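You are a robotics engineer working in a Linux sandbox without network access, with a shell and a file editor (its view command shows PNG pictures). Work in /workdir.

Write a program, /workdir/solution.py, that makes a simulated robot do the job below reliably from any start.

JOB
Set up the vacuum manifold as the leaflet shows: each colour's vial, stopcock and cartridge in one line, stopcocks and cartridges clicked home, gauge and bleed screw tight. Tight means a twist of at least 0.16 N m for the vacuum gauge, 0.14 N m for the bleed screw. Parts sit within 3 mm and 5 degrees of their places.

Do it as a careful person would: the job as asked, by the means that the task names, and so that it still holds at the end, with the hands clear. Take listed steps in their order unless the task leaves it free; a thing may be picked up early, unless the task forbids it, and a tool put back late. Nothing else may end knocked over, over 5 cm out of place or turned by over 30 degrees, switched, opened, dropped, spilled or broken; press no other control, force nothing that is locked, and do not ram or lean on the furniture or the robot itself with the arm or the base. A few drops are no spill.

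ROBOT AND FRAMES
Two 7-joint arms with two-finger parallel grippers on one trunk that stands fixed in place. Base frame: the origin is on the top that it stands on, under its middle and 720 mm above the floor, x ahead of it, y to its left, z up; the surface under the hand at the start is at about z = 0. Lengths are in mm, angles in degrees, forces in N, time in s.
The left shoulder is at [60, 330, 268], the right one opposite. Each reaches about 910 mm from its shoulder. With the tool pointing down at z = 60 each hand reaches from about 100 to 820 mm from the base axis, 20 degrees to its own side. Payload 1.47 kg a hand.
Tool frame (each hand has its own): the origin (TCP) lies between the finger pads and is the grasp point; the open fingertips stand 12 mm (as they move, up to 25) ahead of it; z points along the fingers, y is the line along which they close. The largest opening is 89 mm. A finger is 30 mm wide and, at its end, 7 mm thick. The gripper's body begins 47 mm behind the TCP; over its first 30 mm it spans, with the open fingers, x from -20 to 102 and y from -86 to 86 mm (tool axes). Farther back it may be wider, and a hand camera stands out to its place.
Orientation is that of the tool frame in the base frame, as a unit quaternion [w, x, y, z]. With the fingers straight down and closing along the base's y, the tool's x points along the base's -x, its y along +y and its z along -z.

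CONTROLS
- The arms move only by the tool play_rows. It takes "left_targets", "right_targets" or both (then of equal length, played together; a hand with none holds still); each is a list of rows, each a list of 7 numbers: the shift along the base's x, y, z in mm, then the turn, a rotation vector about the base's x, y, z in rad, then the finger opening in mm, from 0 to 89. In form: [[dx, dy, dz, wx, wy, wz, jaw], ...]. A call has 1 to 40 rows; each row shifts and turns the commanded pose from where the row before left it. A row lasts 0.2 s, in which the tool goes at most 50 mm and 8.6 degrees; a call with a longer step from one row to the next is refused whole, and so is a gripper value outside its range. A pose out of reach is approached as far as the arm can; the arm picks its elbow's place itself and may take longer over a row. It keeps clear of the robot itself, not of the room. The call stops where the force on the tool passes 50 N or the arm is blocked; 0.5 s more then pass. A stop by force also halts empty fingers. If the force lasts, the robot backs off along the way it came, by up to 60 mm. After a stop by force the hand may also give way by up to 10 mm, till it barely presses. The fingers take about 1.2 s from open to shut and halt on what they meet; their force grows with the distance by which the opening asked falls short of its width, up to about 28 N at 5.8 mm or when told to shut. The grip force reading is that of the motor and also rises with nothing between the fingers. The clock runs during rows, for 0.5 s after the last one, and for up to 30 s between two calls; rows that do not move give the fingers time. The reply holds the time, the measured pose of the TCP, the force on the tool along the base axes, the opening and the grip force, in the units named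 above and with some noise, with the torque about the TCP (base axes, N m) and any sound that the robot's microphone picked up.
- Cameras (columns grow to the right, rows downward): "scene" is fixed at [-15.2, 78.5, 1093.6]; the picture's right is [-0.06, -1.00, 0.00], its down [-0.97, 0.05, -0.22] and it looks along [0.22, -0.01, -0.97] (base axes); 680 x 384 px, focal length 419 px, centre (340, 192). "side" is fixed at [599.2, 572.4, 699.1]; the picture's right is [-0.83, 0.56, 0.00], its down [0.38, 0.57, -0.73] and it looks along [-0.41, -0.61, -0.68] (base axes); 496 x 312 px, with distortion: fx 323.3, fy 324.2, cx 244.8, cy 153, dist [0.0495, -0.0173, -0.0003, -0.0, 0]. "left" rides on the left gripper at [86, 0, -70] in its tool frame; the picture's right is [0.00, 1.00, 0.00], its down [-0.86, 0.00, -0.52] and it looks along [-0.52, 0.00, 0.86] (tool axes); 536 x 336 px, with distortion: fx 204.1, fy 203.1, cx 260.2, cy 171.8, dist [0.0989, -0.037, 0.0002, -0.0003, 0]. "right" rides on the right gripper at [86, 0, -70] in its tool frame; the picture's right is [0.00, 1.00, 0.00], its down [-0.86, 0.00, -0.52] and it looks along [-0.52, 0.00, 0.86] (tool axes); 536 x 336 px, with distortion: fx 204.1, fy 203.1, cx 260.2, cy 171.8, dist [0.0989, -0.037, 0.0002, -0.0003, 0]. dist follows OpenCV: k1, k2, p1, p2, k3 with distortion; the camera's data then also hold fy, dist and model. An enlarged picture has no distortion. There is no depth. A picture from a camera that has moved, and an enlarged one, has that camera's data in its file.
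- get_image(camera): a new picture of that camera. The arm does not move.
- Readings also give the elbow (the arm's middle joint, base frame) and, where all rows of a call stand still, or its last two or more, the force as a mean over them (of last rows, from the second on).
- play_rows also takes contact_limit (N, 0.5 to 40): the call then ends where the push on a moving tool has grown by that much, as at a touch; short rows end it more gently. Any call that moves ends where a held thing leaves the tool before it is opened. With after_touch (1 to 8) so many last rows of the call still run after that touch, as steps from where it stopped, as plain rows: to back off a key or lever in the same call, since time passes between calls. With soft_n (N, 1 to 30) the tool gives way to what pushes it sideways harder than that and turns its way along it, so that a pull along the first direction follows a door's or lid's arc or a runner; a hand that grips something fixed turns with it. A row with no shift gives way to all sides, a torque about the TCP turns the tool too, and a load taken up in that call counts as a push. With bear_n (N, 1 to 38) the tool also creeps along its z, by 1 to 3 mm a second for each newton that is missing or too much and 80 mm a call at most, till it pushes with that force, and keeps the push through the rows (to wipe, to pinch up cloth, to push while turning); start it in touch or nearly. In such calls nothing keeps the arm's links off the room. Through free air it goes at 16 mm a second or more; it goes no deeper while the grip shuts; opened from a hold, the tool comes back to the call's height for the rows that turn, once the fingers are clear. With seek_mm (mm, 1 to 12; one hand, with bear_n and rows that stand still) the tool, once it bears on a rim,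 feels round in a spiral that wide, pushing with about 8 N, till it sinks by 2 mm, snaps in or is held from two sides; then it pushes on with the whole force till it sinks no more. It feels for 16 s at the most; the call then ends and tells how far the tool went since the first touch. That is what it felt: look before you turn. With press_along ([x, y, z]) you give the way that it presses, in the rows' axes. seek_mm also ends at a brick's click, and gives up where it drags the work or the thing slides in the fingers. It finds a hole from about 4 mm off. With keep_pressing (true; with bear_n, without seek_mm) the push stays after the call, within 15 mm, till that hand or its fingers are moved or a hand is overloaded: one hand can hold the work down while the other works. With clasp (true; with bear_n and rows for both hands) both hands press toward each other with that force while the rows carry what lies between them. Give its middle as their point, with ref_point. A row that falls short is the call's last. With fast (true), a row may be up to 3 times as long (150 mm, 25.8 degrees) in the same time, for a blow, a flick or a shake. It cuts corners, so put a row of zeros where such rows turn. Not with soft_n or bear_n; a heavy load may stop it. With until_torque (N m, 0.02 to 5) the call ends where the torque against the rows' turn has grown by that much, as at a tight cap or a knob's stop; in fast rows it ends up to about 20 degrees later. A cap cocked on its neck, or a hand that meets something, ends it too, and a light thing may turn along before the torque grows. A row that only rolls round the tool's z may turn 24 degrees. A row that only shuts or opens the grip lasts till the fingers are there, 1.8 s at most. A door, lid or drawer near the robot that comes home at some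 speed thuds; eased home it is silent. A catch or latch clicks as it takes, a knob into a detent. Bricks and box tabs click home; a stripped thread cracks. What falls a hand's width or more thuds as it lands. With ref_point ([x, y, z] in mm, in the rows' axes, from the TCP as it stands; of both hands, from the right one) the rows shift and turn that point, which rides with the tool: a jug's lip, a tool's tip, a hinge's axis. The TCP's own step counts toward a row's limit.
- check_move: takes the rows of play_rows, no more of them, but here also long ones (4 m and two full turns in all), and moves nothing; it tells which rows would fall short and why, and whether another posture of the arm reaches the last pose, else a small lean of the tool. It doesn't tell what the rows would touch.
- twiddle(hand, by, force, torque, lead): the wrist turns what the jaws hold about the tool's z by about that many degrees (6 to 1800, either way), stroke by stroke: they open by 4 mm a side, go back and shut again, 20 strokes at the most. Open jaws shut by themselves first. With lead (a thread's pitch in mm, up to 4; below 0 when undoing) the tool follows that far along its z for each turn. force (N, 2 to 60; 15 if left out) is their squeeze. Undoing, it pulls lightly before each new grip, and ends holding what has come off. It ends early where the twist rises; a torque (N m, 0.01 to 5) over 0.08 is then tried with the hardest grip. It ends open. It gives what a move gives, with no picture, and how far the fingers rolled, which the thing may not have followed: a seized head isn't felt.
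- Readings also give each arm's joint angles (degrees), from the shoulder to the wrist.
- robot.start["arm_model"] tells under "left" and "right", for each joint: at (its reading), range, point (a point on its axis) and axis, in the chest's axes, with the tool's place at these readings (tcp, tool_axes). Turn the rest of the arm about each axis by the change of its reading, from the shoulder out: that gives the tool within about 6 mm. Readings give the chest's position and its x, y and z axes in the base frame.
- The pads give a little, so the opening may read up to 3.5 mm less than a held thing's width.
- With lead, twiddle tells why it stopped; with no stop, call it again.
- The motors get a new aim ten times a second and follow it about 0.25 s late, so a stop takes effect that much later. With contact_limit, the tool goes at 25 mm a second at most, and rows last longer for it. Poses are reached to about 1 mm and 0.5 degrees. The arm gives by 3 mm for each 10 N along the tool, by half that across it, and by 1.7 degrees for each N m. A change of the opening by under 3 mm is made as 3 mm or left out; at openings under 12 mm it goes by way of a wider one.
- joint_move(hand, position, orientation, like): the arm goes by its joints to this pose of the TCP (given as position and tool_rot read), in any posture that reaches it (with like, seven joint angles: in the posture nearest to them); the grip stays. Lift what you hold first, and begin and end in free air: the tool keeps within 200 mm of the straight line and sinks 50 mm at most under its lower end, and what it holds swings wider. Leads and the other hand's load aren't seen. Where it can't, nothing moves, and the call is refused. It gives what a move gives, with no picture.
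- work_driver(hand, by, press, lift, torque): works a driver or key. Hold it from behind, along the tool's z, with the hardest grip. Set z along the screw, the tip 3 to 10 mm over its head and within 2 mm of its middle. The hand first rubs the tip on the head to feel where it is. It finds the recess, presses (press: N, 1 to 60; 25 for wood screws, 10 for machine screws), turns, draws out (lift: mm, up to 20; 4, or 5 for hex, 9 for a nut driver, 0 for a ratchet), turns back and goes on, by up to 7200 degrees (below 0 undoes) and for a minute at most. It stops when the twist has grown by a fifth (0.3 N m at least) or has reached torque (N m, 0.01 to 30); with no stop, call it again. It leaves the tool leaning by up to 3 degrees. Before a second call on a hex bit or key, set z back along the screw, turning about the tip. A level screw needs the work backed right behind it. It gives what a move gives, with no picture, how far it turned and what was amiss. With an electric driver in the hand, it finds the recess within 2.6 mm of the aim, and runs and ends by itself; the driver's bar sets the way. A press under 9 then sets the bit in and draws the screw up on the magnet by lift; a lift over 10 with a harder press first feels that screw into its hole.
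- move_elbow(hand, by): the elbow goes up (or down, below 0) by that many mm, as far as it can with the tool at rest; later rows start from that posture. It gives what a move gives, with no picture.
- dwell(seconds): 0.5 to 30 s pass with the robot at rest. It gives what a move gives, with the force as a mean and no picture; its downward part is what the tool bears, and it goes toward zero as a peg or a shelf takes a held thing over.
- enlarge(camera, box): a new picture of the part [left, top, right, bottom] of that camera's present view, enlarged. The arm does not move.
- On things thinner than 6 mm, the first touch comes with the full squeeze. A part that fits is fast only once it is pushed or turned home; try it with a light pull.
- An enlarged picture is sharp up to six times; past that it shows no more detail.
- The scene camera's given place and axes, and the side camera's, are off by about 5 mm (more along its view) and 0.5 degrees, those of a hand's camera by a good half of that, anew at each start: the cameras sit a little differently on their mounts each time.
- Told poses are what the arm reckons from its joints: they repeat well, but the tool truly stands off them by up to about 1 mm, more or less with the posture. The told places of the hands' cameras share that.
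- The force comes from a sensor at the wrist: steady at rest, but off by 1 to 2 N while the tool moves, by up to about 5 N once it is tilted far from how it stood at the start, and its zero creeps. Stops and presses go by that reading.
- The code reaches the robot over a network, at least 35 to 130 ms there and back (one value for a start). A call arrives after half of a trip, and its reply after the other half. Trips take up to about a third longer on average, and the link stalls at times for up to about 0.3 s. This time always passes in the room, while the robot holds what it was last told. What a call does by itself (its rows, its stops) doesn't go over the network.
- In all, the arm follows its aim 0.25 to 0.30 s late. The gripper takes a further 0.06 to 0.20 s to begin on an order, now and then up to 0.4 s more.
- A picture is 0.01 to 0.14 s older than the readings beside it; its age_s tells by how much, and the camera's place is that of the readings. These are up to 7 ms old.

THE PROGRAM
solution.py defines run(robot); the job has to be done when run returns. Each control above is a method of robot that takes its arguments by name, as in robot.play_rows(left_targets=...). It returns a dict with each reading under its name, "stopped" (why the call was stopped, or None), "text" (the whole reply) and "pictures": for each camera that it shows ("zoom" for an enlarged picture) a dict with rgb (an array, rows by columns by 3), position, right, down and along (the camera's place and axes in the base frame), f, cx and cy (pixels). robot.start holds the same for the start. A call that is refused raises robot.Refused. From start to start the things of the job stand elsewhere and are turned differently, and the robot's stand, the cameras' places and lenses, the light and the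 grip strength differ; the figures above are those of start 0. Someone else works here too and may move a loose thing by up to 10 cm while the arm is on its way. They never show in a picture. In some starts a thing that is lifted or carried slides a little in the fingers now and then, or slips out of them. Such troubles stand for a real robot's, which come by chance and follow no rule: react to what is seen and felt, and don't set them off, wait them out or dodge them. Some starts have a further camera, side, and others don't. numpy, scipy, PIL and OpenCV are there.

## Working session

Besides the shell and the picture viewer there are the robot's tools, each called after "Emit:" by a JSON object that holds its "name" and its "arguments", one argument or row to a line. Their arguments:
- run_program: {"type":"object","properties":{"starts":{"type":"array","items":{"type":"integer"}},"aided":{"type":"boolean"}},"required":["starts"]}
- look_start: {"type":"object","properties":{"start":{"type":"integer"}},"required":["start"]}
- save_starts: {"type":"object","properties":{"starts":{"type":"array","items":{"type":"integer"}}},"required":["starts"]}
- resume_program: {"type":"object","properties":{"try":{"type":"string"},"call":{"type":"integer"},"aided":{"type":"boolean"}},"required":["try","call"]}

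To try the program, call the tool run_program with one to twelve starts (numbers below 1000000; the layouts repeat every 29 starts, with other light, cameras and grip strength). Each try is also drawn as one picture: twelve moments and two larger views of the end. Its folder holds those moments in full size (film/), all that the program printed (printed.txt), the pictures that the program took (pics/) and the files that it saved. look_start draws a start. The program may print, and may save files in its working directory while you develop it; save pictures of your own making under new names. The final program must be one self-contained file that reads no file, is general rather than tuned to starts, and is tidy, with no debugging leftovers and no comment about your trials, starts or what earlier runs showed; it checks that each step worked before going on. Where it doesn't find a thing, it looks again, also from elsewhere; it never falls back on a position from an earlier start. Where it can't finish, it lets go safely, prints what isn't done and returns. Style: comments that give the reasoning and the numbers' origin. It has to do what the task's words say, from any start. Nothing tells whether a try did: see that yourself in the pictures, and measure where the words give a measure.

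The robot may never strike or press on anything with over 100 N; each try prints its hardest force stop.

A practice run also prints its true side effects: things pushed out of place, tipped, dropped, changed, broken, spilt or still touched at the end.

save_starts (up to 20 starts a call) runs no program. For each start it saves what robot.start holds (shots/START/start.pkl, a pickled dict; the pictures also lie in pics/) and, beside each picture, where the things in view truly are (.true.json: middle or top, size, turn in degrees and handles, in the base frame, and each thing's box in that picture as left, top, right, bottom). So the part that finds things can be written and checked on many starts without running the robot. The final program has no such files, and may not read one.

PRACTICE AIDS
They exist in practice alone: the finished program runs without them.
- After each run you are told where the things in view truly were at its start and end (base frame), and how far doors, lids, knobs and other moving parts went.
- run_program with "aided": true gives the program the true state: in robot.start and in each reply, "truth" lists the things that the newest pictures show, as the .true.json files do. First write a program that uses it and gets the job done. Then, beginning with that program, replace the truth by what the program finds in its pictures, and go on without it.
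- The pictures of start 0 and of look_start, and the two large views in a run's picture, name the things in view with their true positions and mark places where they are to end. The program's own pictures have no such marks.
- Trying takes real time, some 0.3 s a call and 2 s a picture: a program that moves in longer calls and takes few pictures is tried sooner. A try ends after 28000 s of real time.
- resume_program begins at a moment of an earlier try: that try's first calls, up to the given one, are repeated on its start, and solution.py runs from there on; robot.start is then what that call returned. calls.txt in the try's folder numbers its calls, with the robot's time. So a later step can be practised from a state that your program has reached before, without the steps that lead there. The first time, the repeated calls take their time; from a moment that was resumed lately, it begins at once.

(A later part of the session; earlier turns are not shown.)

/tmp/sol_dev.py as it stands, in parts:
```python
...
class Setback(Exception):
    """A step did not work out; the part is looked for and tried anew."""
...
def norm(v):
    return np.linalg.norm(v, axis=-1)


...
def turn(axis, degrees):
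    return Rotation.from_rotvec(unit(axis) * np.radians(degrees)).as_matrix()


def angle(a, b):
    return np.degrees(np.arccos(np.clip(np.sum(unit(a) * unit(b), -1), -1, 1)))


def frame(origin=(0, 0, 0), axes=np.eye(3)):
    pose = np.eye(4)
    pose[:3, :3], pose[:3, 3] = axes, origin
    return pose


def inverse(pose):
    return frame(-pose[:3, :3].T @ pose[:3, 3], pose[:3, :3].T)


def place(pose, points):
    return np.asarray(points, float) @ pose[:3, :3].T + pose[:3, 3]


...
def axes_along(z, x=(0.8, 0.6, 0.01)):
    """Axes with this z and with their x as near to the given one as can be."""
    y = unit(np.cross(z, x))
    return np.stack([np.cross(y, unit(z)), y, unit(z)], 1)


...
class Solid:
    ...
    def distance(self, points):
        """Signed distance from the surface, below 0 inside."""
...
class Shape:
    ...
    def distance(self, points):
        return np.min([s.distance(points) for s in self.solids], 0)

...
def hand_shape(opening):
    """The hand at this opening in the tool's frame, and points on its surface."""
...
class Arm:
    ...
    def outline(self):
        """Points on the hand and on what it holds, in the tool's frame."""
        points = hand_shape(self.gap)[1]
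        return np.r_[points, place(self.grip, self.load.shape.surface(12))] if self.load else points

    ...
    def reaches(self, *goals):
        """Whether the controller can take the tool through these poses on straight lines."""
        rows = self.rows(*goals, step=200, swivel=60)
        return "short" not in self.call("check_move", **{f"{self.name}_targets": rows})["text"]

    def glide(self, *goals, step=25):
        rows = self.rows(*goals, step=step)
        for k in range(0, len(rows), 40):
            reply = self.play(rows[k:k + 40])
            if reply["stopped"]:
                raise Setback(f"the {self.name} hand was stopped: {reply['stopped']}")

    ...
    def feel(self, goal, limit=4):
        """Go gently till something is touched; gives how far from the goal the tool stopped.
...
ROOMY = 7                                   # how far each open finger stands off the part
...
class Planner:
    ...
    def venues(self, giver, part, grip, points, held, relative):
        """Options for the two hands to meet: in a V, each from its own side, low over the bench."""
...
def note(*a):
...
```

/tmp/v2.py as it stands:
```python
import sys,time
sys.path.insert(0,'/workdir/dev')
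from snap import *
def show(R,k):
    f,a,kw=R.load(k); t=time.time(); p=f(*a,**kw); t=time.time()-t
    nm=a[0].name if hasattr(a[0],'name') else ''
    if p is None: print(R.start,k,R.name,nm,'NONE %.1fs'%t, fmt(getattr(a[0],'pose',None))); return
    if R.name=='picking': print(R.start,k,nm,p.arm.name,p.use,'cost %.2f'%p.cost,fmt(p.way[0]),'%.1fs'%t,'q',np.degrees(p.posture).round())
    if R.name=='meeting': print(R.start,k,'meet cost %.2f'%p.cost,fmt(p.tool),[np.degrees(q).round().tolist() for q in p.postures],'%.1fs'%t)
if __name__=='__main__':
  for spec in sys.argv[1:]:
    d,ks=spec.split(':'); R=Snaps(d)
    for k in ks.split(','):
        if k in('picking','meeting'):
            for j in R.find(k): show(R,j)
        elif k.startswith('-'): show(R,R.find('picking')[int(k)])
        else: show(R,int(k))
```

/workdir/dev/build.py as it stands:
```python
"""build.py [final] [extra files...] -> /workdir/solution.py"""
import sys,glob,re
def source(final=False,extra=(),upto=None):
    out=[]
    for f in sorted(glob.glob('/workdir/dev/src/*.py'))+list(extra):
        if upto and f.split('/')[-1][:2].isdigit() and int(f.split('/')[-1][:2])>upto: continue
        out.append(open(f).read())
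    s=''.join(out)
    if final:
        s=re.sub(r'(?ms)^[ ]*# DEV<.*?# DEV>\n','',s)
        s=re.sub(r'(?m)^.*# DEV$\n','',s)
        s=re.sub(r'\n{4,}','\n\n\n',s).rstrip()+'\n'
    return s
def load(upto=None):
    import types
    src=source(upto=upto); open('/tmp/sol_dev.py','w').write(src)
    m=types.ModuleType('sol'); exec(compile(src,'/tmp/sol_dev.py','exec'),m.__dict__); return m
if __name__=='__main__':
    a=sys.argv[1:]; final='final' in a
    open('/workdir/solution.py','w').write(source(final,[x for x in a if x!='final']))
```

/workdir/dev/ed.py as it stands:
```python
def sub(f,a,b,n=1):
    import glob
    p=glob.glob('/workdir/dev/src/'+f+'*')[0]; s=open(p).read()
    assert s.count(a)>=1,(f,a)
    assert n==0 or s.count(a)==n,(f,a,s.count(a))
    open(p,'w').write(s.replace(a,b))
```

```bash
cd /workdir && cat > /tmp/e4.py <<'EOF'
import sys; sys.path.insert(0,'/workdir/dev')
from ed import sub
sub('06', '''class Planner:
''', '''def hands_apart(relative, giver_width, taker_width):
    """How far the taker's open hand, at this pose in the giver's frame, stays from the giver's
    hand, shut or open; and the same should the part lie 3 degrees otherwise."""
    shape, points = hand_shape(taker_width + 2 * ROOMY)
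    points, gaps, levers = place(relative, points), [], []
    for other, skin in (hand_shape(giver_width), hand_shape(giver_width + 2 * ROOMY)):
        gaps += [other.distance(points), shape.distance(place(inverse(relative), skin))]
        levers += [norm(points - 20 * Z), norm(skin - 20 * Z)]
    gaps = np.concatenate(gaps)
    return gaps.min(), (gaps - 0.05 * np.concatenate(levers)).min()


class Planner:
''')
sub('06', '''        taker, givers = giver.other, (hand_shape(width), hand_shape(width + 2 * ROOMY))      # shut and open
        keyed = part.kind == "stopcock"

        def option(roll, depth):
            yield 0.15 * (part.head - depth) + 0.5 * (keyed and roll != 180)
''', '''        taker, keyed = giver.other, part.kind == "stopcock"

        def option(roll, depth):
            # With under 8 mm between the pads, a firm push may tip the part over.
            yield 0.15 * (part.head - depth) + 0.3 * max(8 - depth, 0) + 0.4 * (keyed and roll != 180)
''')
sub('06', '''            relative, (shape, points) = grip @ inverse(held.grip), hand_shape(held.width + 2 * ROOMY)
''', '''            relative = grip @ inverse(held.grip)
''')
sub('06', '''            if any(other.distance(place(relative, points)).min() < 1.8
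                   or shape.distance(place(inverse(relative), skin)).min() < 1.8 for other, skin in givers):
                return None
''', '''            gap, worst = hands_apart(relative, width, held.width)
            if gap < 1.8:
                return None
            yield 0.25 * (0.8 - worst)
''')
sub('06', '''self.venues(giver, part, grip, givers[1][1], held, relative)''', '''self.venues(giver, part, grip, hand_shape(width + 2 * ROOMY)[1], held, relative)''')
sub('06', '''                uses.append(("pass", 1.5, [arm.other for arm in setters]))
''', '''                # Over a short part the other hand comes close, so keep the body and the camera from it.
                cramped = (max(90 - slant, 0) / 5 + 0.3 * (axes[:, 0] @ axis > 0)) * (part.length < 40)
                uses.append(("pass", 1.5 + cramped, [arm.other for arm in setters]))
''')
sub('06', '''            yield 0.15 * (10 - held.contact)
''', '''            yield 0.15 * (10 - held.contact)
            yield sum(p is part and angle(g[:3, 2], held.grip[:3, 2]) < 5 and norm((g - held.grip)[:3, 3]) < 6
                      for p, g in self.poor_grips)
''')
sub('06', '''        self.known = {}  ''', '''        self.poor_grips = []    # part and grip, each time that one had to be laid aside
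        self.known = {}  ''')
sub('07', '''        note('ASIDE', part.name, arm.name, plan.way[0])  # DEV
''', '''        note('ASIDE', part.name, arm.name, plan.way[0])  # DEV
        self.planner.poor_grips.append((part, arm.grip))
''')
sub('07', '''                goal = giver.pose @ giver.grip @ inverse(held.grip)
                # If the part sits deeper in the giver's fingers than was meant, take less of it.
                for back in range(part.head - 4):
                    points = place(goal @ frame(-back * Z), taker.outline())
                    if hand_shape(giver.gap)[0].distance(place(inverse(giver.pose), points)).min() > 1.5:
                        break
                if held.depth - back < 5 or not taker.reaches(goal @ frame(-(back + ahead) * Z)):
                    raise Setback(f"the other hand can't get at the {part.name}")
                taker.glide(goal @ frame(-(back + 25) * Z))
            if taker.feel(goal @ frame(-back * Z)) > 2.5:
''', '''                goal = self.planner.taking(giver, held)
                if goal is None or not taker.reaches(goal @ frame(-ahead * Z)):
                    raise Setback(f"the other hand can't get at the {part.name}")
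                taker.glide(goal @ frame(-25 * Z))
            if taker.feel(goal) > 2.5:
''')
sub('06', '''    def picking(self, part, aside=False):
''', '''    @staticmethod
    def taking(giver, held):
        """The other hand's pose for the part as it now sits in the giver's; or None. Where the
        hands would touch, it takes less of the part, or comes a few degrees askew."""
        exact, pivot = giver.grip @ inverse(held.grip), frame(20 * Z)
        ways = itertools.product(range(int(held.depth) - 4), (0, 2, -2, 4, -4, 6, -6), (0, 6, -6))
        for back, tilt, roll in sorted(ways, key=lambda w: w[0] + abs(w[1]) / 2 + abs(w[2]) / 5):
            relative = exact @ pivot @ frame(-back * Z, turn(X, tilt) @ turn(Z, roll)) @ inverse(pivot)
            if hands_apart(relative, giver.gap, held.width)[0] > 1.5:
                note('  taking', back, tilt, roll)  # DEV
                return giver.pose @ relative
        return None

    def picking(self, part, aside=False):
''')
sub('07', '''        # The pads set the part square to them.
        grip = frame(grip[:3, 3], axes_along(grip[:3, 2] * (1, 0, 1), grip[:3, 0]))
''', '''        # The pads set the part square to them.
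        axes, top = axes_along(grip[:3, 2] * (1, 0, 1), grip[:3, 0]), part.length * Z
        grip = frame(place(grip, top) - axes @ top, axes)
''')
sub('04', '''        # The controller refuses to bring the hand within a further 60 mm of the other arm's column.
        gaps = [room.min(1), column.min(1), own.min((1, 2)), (balls[..., 2] - self.RADII).min(1) - 20,
                (self.other.base.distance(lower) - radii).min(1) - 60]
''', '''        # The controller keeps all but the camera a further 80 mm from the other arm's column.
        gaps = [room.min(1), column.min(1), own.min((1, 2)), (balls[..., 2] - self.RADII).min(1) - 20,
                (self.other.base.distance(lower) - radii - (80, 80, 80, 80, 80, 40)).min(1)]
''')
EOF
python /tmp/e4.py && python dev/build.py && (timeout 250 python /tmp/v2.py 032_start191:meeting 032_start177:meeting > /tmp/o1.txt 2>&1 &) ; timeout 250 python /tmp/v2.py 032_start189:picking,meeting | cut -c1-170; cut -c1-100 /tmp/o1.txt; grep -hE "^(PICK|PASS)" runs/032_start189/log.txt | cut -c1-60 | tr '\n' ';'
```

```text
189 8 green vial left set in cost 0.10 [[475.1, 634.9, 88.1] z[-0.0, -0.0, -1.0] x[0.88, -0.47, 0.0]] 1.5s q [ 39.  13.  -3. 113.   1.  53.  64.]
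189 17 red vial left set in cost 0.10 [[433.5, 652.0, 88.1] z[0.0, 0.0, -1.0] x[0.33, -0.94, 0.0]] 2.3s q [ 36.   9.   5. 119.  -1.  52. 112.]
189 26 yellow vial left set in cost 0.10 [[348.2, 687.2, 88.1] z[0.0, -0.0, -1.0] x[0.15, 0.99, 0.0]] 2.0s q [ 44.   3.   7. 126.  -1.  51. -30.]
189 34 blue vial left set in cost 0.10 [[389.7, 669.3, 88.1] z[-0.0, 0.0, -1.0] x[-0.81, -0.58, 0.0]] 0.4s q [  27.    6.   19.  123.   -3.   51. -168.]
189 42 manifold lid left set in cost 0.01 [[163.6, 598.3, 46.1] z[-0.0, -0.0, -1.0] x[-0.22, 0.97, 0.0]] 0.1s q [ 69. -26.  -0. 162.  -0.  43. -34.]
189 50 vacuum gauge left set in cost 0.88 [[123.8, 98.3, 47.2] z[-0.109, 0.177, -0.978] x[0.51, -0.83, -0.21]] 7.8s q [-74. -23.   2. 159.  -2.  56. -12.]
189 62 bleed screw left set in cost 0.13 [[466.6, 32.8, 43.5] z[-0.0, -0.0, -1.0] x[0.17, -0.99, -0.0]] 0.3s q [-35.  15.  -1. 119.   0.  46.  44.]
189 78 yellow stopcock right pass cost 2.25 [[304.0, -76.5, 26.7] z[-0.0, 0.0, -1.0] x[0.01, 1.0, -0.0]] 0.2s q [ 43.  -9.   3. 152.   1.  37. -44.]
189 94 green stopcock left pass cost 2.30 [[446.6, 222.0, 28.1] z[-0.018, 0.103, -0.995] x[0.17, -0.98, -0.1]] 0.2s q [-27.   2.   8. 138.   7.  42.  56.]
189 109 blue stopcock left pass cost 2.25 [[456.8, 301.2, 26.7] z[-0.0, 0.0, -1.0] x[-0.17, -0.99, 0.0]] 0.2s q [ 21.  -0. -25. 143.  -0.  38.  96.]
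189 123 red stopcock left lay aside cost 13.27 [[258.3, 382.0, 28.1] z[0.102, 0.024, -0.995] x[-0.97, -0.22, -0.1]] 20.0s q [ -45.  -41.   33.  144. -154.  -69.  -40.]
189 127 red stopcock right pass cost 2.25 [[295.7, -149.9, 26.7] z[-0.0, 0.0, -1.0] x[-1.0, -0.0, -0.0]] 0.3s q [  39.  -20.   -2.  162.   -1.   38. -142.]
189 144 blue cartridge right pass cost 1.53 [[159.0, -31.5, 26.7] z[0.0, 0.0, -1.0] x[0.49, 0.87, -0.0]] 0.1s q [ 69. -16.   2. 159.   1.  37.  10.]
189 155 green cartridge left pass cost 3.93 [[202.4, 384.8, 29.3] z[-0.036, 0.205, -0.978] x[0.17, -0.96, -0.21]] 19.2s q [ -45.  -32.   26.  158. -153.  -62. -138.]
189 167 red cartridge right pass cost 2.34 [[221.8, 201.9, 30.3] z[0.063, 0.336, -0.94] x[0.17, 0.92, 0.34]] 2.6s q [ 65.  14.   7. 132.   3.  14. -10.]
189 178 yellow cartridge left lay aside cost 8.03 [[431.9, 392.5, 26.7] z[0.0, -0.0, -1.0] x[0.68, 0.73, 0.0]] 14.3s q [  3.  -4.   7. 147.   1.  37. -38.]
189 182 yellow cartridge right pass cost 1.53 [[319.1, -148.2, 26.7] z[0.0, 0.0, -1.0] x[-1.0, 0.02, 0.0]] 0.4s q [  34.  -16.    1.  158.    0.   37. -144.]
189 81 meet cost 0.35 [[327.7, -27.8, 177.1] z[-0.0, 0.707, -0.707] x[-0.0, 0.71, 0.71]] [[43.0, -20.0, -6.0, 156.0, 70.0, 35.0, -110.0], [-21.0, -38.0, 2.0, 154.0, -50.0
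189 97 meet cost 0.32 [[332.4, 28.4, 176.4] z[0.0, -0.744, -0.669] x[0.0, -0.67, 0.74]] [[-24.0, 7.0, 11.0, 141.0, 104.0, -50.0, -42.0], [18.0, -37.0, -2.0, 155.0, 54.0, 
189 112 meet cost 0.60 [[329.8, 24.3, 174.2] z[-0.0, -0.708, -0.707] x[-0.0, -0.71, 0.71]] [[-49.0, -19.0, 11.0, 155.0, -69.0, 33.0, 110.0], [21.0, -37.0, -2.0, 153.0, 50
189 130 meet cost 1.75 [[330.4, -25.0, 174.4] z[-0.0, 0.708, -0.706] x[-0.01, 0.71, 0.71]] [[37.0, -18.0, 0.0, 155.0, 72.0, 37.0, -112.0], [-21.0, -38.0, 2.0, 154.0, -50.
189 147 meet cost 0.00 [[330.1, -12.9, 183.0] z[-0.0, 0.69, -0.724] x[-0.0, 0.72, 0.69]] [[42.0, -18.0, -2.0, 153.0, 68.0, 34.0, -106.0], [-25.0, -39.0, 7.0, 152.0, -44.0
189 158 meet cost 0.01 [[330.0, 16.1, 184.1] z[-0.0, -0.763, -0.647] x[-0.0, 0.65, -0.76]] [[-45.0, -19.0, 9.0, 155.0, -77.0, 36.0, -64.0], [15.0, -39.0, -4.0, 155.0, 54.
189 170 meet cost 0.03 [[329.9, -15.5, 185.3] z[-0.0, 0.553, -0.833] x[-0.0, -0.83, -0.55]] [[49.0, -19.0, -7.0, 152.0, 45.0, 32.0, 96.0], [-28.0, -37.0, 2.0, 145.0, -34.
189 185 meet cost 0.00 [[330.0, -13.0, 183.3] z[0.0, 0.691, -0.723] x[0.0, 0.72, 0.69]] [[53.0, -19.0, -13.0, 154.0, 65.0, 31.0, -104.0], [-19.0, -39.0, 2.0, 152.0, -47.0
191 86 meet cost 0.60 [[329.6, -75.4, 174.8] z[-0.0, -0.706, -0.708] x[-0.01, 0.71, -0.71]] [[-53.0,
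191 102 meet cost 0.46 [[329.8, 25.0, 175.1] z[-0.0, -0.707, -0.707] x[-0.0, -0.71, 0.71]] [[-47.0, 
191 120 meet cost 1.54 [[332.2, -71.2, 176.3] z[-0.0, -0.705, -0.709] x[-0.0, 0.71, -0.71]] [[-42.0,
191 139 meet cost 1.86 [[330.2, -24.7, 176.5] z[0.0, 0.67, -0.742] x[0.0, 0.74, 0.67]] [[46.0, -19.0
191 145 meeting right NONE 0.1s [[330.1, -24.7, 176.4] z[0.001, 0.67, -0.742] x[0.0, 0.74, 0.67]]
191 151 meet cost 3.07 [[330.1, -123.8, 176.8] z[-0.0, 0.669, -0.743] x[-0.0, 0.74, 0.67]] [[23.0, -
191 155 meeting right NONE 0.1s [[329.8, -123.8, 176.7] z[0.0, 0.669, -0.743] x[-0.0, 0.74, 0.67]]
191 161 meet cost 2.19 [[330.4, -24.8, 246.4] z[-0.0, 0.67, -0.743] x[-0.0, 0.74, 0.67]] [[43.0, -28
191 165 meeting right NONE 0.1s [[330.2, -24.7, 246.2] z[0.004, 0.669, -0.743] x[-0.0, 0.74, 0.67]]
191 171 meet cost 3.04 [[400.3, -24.0, 177.1] z[-0.0, 0.67, -0.742] x[-0.0, 0.74, 0.67]] [[48.0, -8.
191 175 meeting right NONE 0.1s [[400.3, -24.0, 176.8] z[0.0, 0.669, -0.743] x[-0.0, 0.74, 0.67]]
191 181 meet cost 2.28 [[260.3, -25.3, 176.1] z[-0.0, 0.67, -0.742] x[-0.0, 0.74, 0.67]] [[56.0, -32
191 197 meet cost 0.25 [[329.9, -88.0, 182.3] z[-0.0, -0.689, -0.724] x[-0.0, 0.72, -0.69]] [[-60.0,
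191 208 meet cost 0.71 [[329.7, 12.4, 183.9] z[0.0, -0.652, -0.758] x[0.01, -0.76, 0.65]] [[-50.0, -
191 232 meet cost 0.25 [[329.7, -112.4, 181.7] z[0.0, 0.69, -0.724] x[0.01, 0.72, 0.69]] [[24.0, -29
191 248 meet cost 0.25 [[330.2, -111.9, 182.3] z[-0.0, 0.689, -0.725] x[-0.0, 0.72, 0.69]] [[26.0, -
177 82 meet cost 2.32 [[330.1, -123.6, 176.7] z[0.0, 0.67, -0.743] x[0.0, -0.74, -0.67]] [[23.0, -30
177 88 meet cost 2.65 [[330.1, 177.5, 247.1] z[0.0, 0.665, -0.747] x[0.01, -0.75, -0.67]] [[39.0, 2.
177 109 meet cost 2.45 [[329.9, 225.1, 176.1] z[0.0, -0.666, -0.746] x[0.01, -0.75, 0.67]] [[5.0, -3
177 115 meeting left NONE 0.1s [[329.6, 225.0, 176.1] z[0.003, -0.666, -0.746] x[0.01, -0.75, 0.67]]
177 125 meet cost 0.82 [[329.8, 225.1, 175.2] z[-0.0, -0.71, -0.704] x[-0.0, -0.7, 0.71]] [[5.0, -29
177 144 meet cost 1.89 [[332.5, 228.0, 176.7] z[-0.0, -0.709, -0.705] x[-0.0, -0.7, 0.71]] [[5.0, -2
177 160 meet cost 2.97 [[330.0, -75.9, 174.9] z[-0.0, -0.671, -0.741] x[-0.0, -0.74, 0.67]] [[-47.0,
177 176 meet cost 1.44 [[330.1, 184.2, 192.3] z[0.0, 0.552, -0.834] x[0.0, -0.83, -0.55]] [[54.0, 9.
177 187 meet cost 0.50 [[329.9, 212.8, 182.8] z[-0.0, -0.689, -0.725] x[-0.0, 0.73, -0.69]] [[4.0, -
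177 198 meet cost 0.55 [[330.1, 212.1, 182.4] z[-0.0, -0.692, -0.722] x[-0.0, -0.72, 0.69]] [[3.0, -
177 209 meet cost 1.17 [[330.0, 214.6, 258.3] z[0.0, -0.612, -0.791] x[0.0, 0.79, -0.61]] [[1.0, -40
PICK green vial left set in cost 0.1 tool [[475.1, 634.9, 88;PICK red vial left set in cost 0.1 tool [[433.5, 652.0, 88.1;PICK yellow vial left set in cost 0.1 tool [[348.2, 687.2, 8;PICK blue vial left set in cost 0.1 tool [[389.7, 669.3, 88.;PICK manifold lid left set in cost 0.01 tool [[163.6, 598.3,;PICK vacuum gauge left set in cost 0.88 tool [[123.8, 98.3, ;PICK bleed screw left set in cost 0.13 tool [[466.6, 32.8, 4;PICK yellow stopcock right pass cost 2.25 tool [[304.0, -76.;PASS yellow stopcock right [[327.7, -27.8, 177.1] z[-0.0, 0.;PICK green stopcock left pass cost 2.3 tool [[446.6, 222.0, ;PASS green stopcock left [[332.4, 28.4, 176.4] z[0.0, -0.744;PICK blue stopcock left pass cost 2.25 tool [[456.8, 301.2, ;PASS blue stopcock left [[329.8, 24.3, 174.2] z[-0.0, -0.708;PICK red stopcock left lay aside cost 13.27 tool [[258.3, 38;PICK red stopcock right pass cost 2.25 tool [[295.7, -149.9,;PASS red stopcock right [[330.4, -25.0, 174.4] z[-0.0, 0.708;PICK blue cartridge right pass cost 1.53 tool [[159.0, -31.5;PASS blue cartridge right [[330.1, -12.9, 183.0] z[-0.0, 0.6;PICK green cartridge left pass cost 3.93 tool [[202.4, 384.8;PASS green cartridge left [[330.0, 16.1, 184.1] z[-0.0, -0.7;PICK red cartridge right pass cost 2.34 tool [[221.8, 201.9,;PASS red cartridge right [[329.9, -15.5, 185.3] z[-0.0, 0.55;PICK yellow cartridge left lay aside cost 8.03 tool [[431.9,;PICK yellow cartridge right pass cost 1.53 tool [[319.1, -14;PASS yellow cartridge right [[330.0, -13.0, 183.3] z[0.0, 0.;
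```

```bash
cd /workdir && ls && ls dev dev/src && wc -l dev/src/* && python dev/build.py && wc -l solution.py
```

```text
dev
pics
runs
shots
solution.py
start0
view
dev:
bleed_data.py
bleed_dims.py
bleed_eval.py
build.py
calerr.py
conf.py
conf2.py
d1.py
d2.py
e1.py
e2.py
e3.py
e4.py
e5.py
e6.py
e7.py
e8.py
e9.py
ed.py
ekin.py
elib.py
evals.py
geo.py
kin0.py
lg.sh
mk.sh
mont.py
noway.py
noway2.py
noway3.py
resume.py
ring.py
ringh.py
rv.py
snap.py
src
src_017
src_018
src_021
src_029
src_032
tleads.py
tloc2.py
tlocate.py
topview.py
tplan.py
truth.py
truthlog.py
tune.py
vcal.py
vt.py
why.py

dev/src:
01_base.py
02_shapes.py
03_vision.py
04_robot.py
05_scout.py
06_plan.py
07_job.py
09_dev.py
   112 dev/src/01_base.py
   239 dev/src/02_shapes.py
   210 dev/src/03_vision.py
   479 dev/src/04_robot.py
   567 dev/src/05_scout.py
   373 dev/src/06_plan.py
   387 dev/src/07_job.py
   105 dev/src/09_dev.py
  2472 total
2472 solution.py
```

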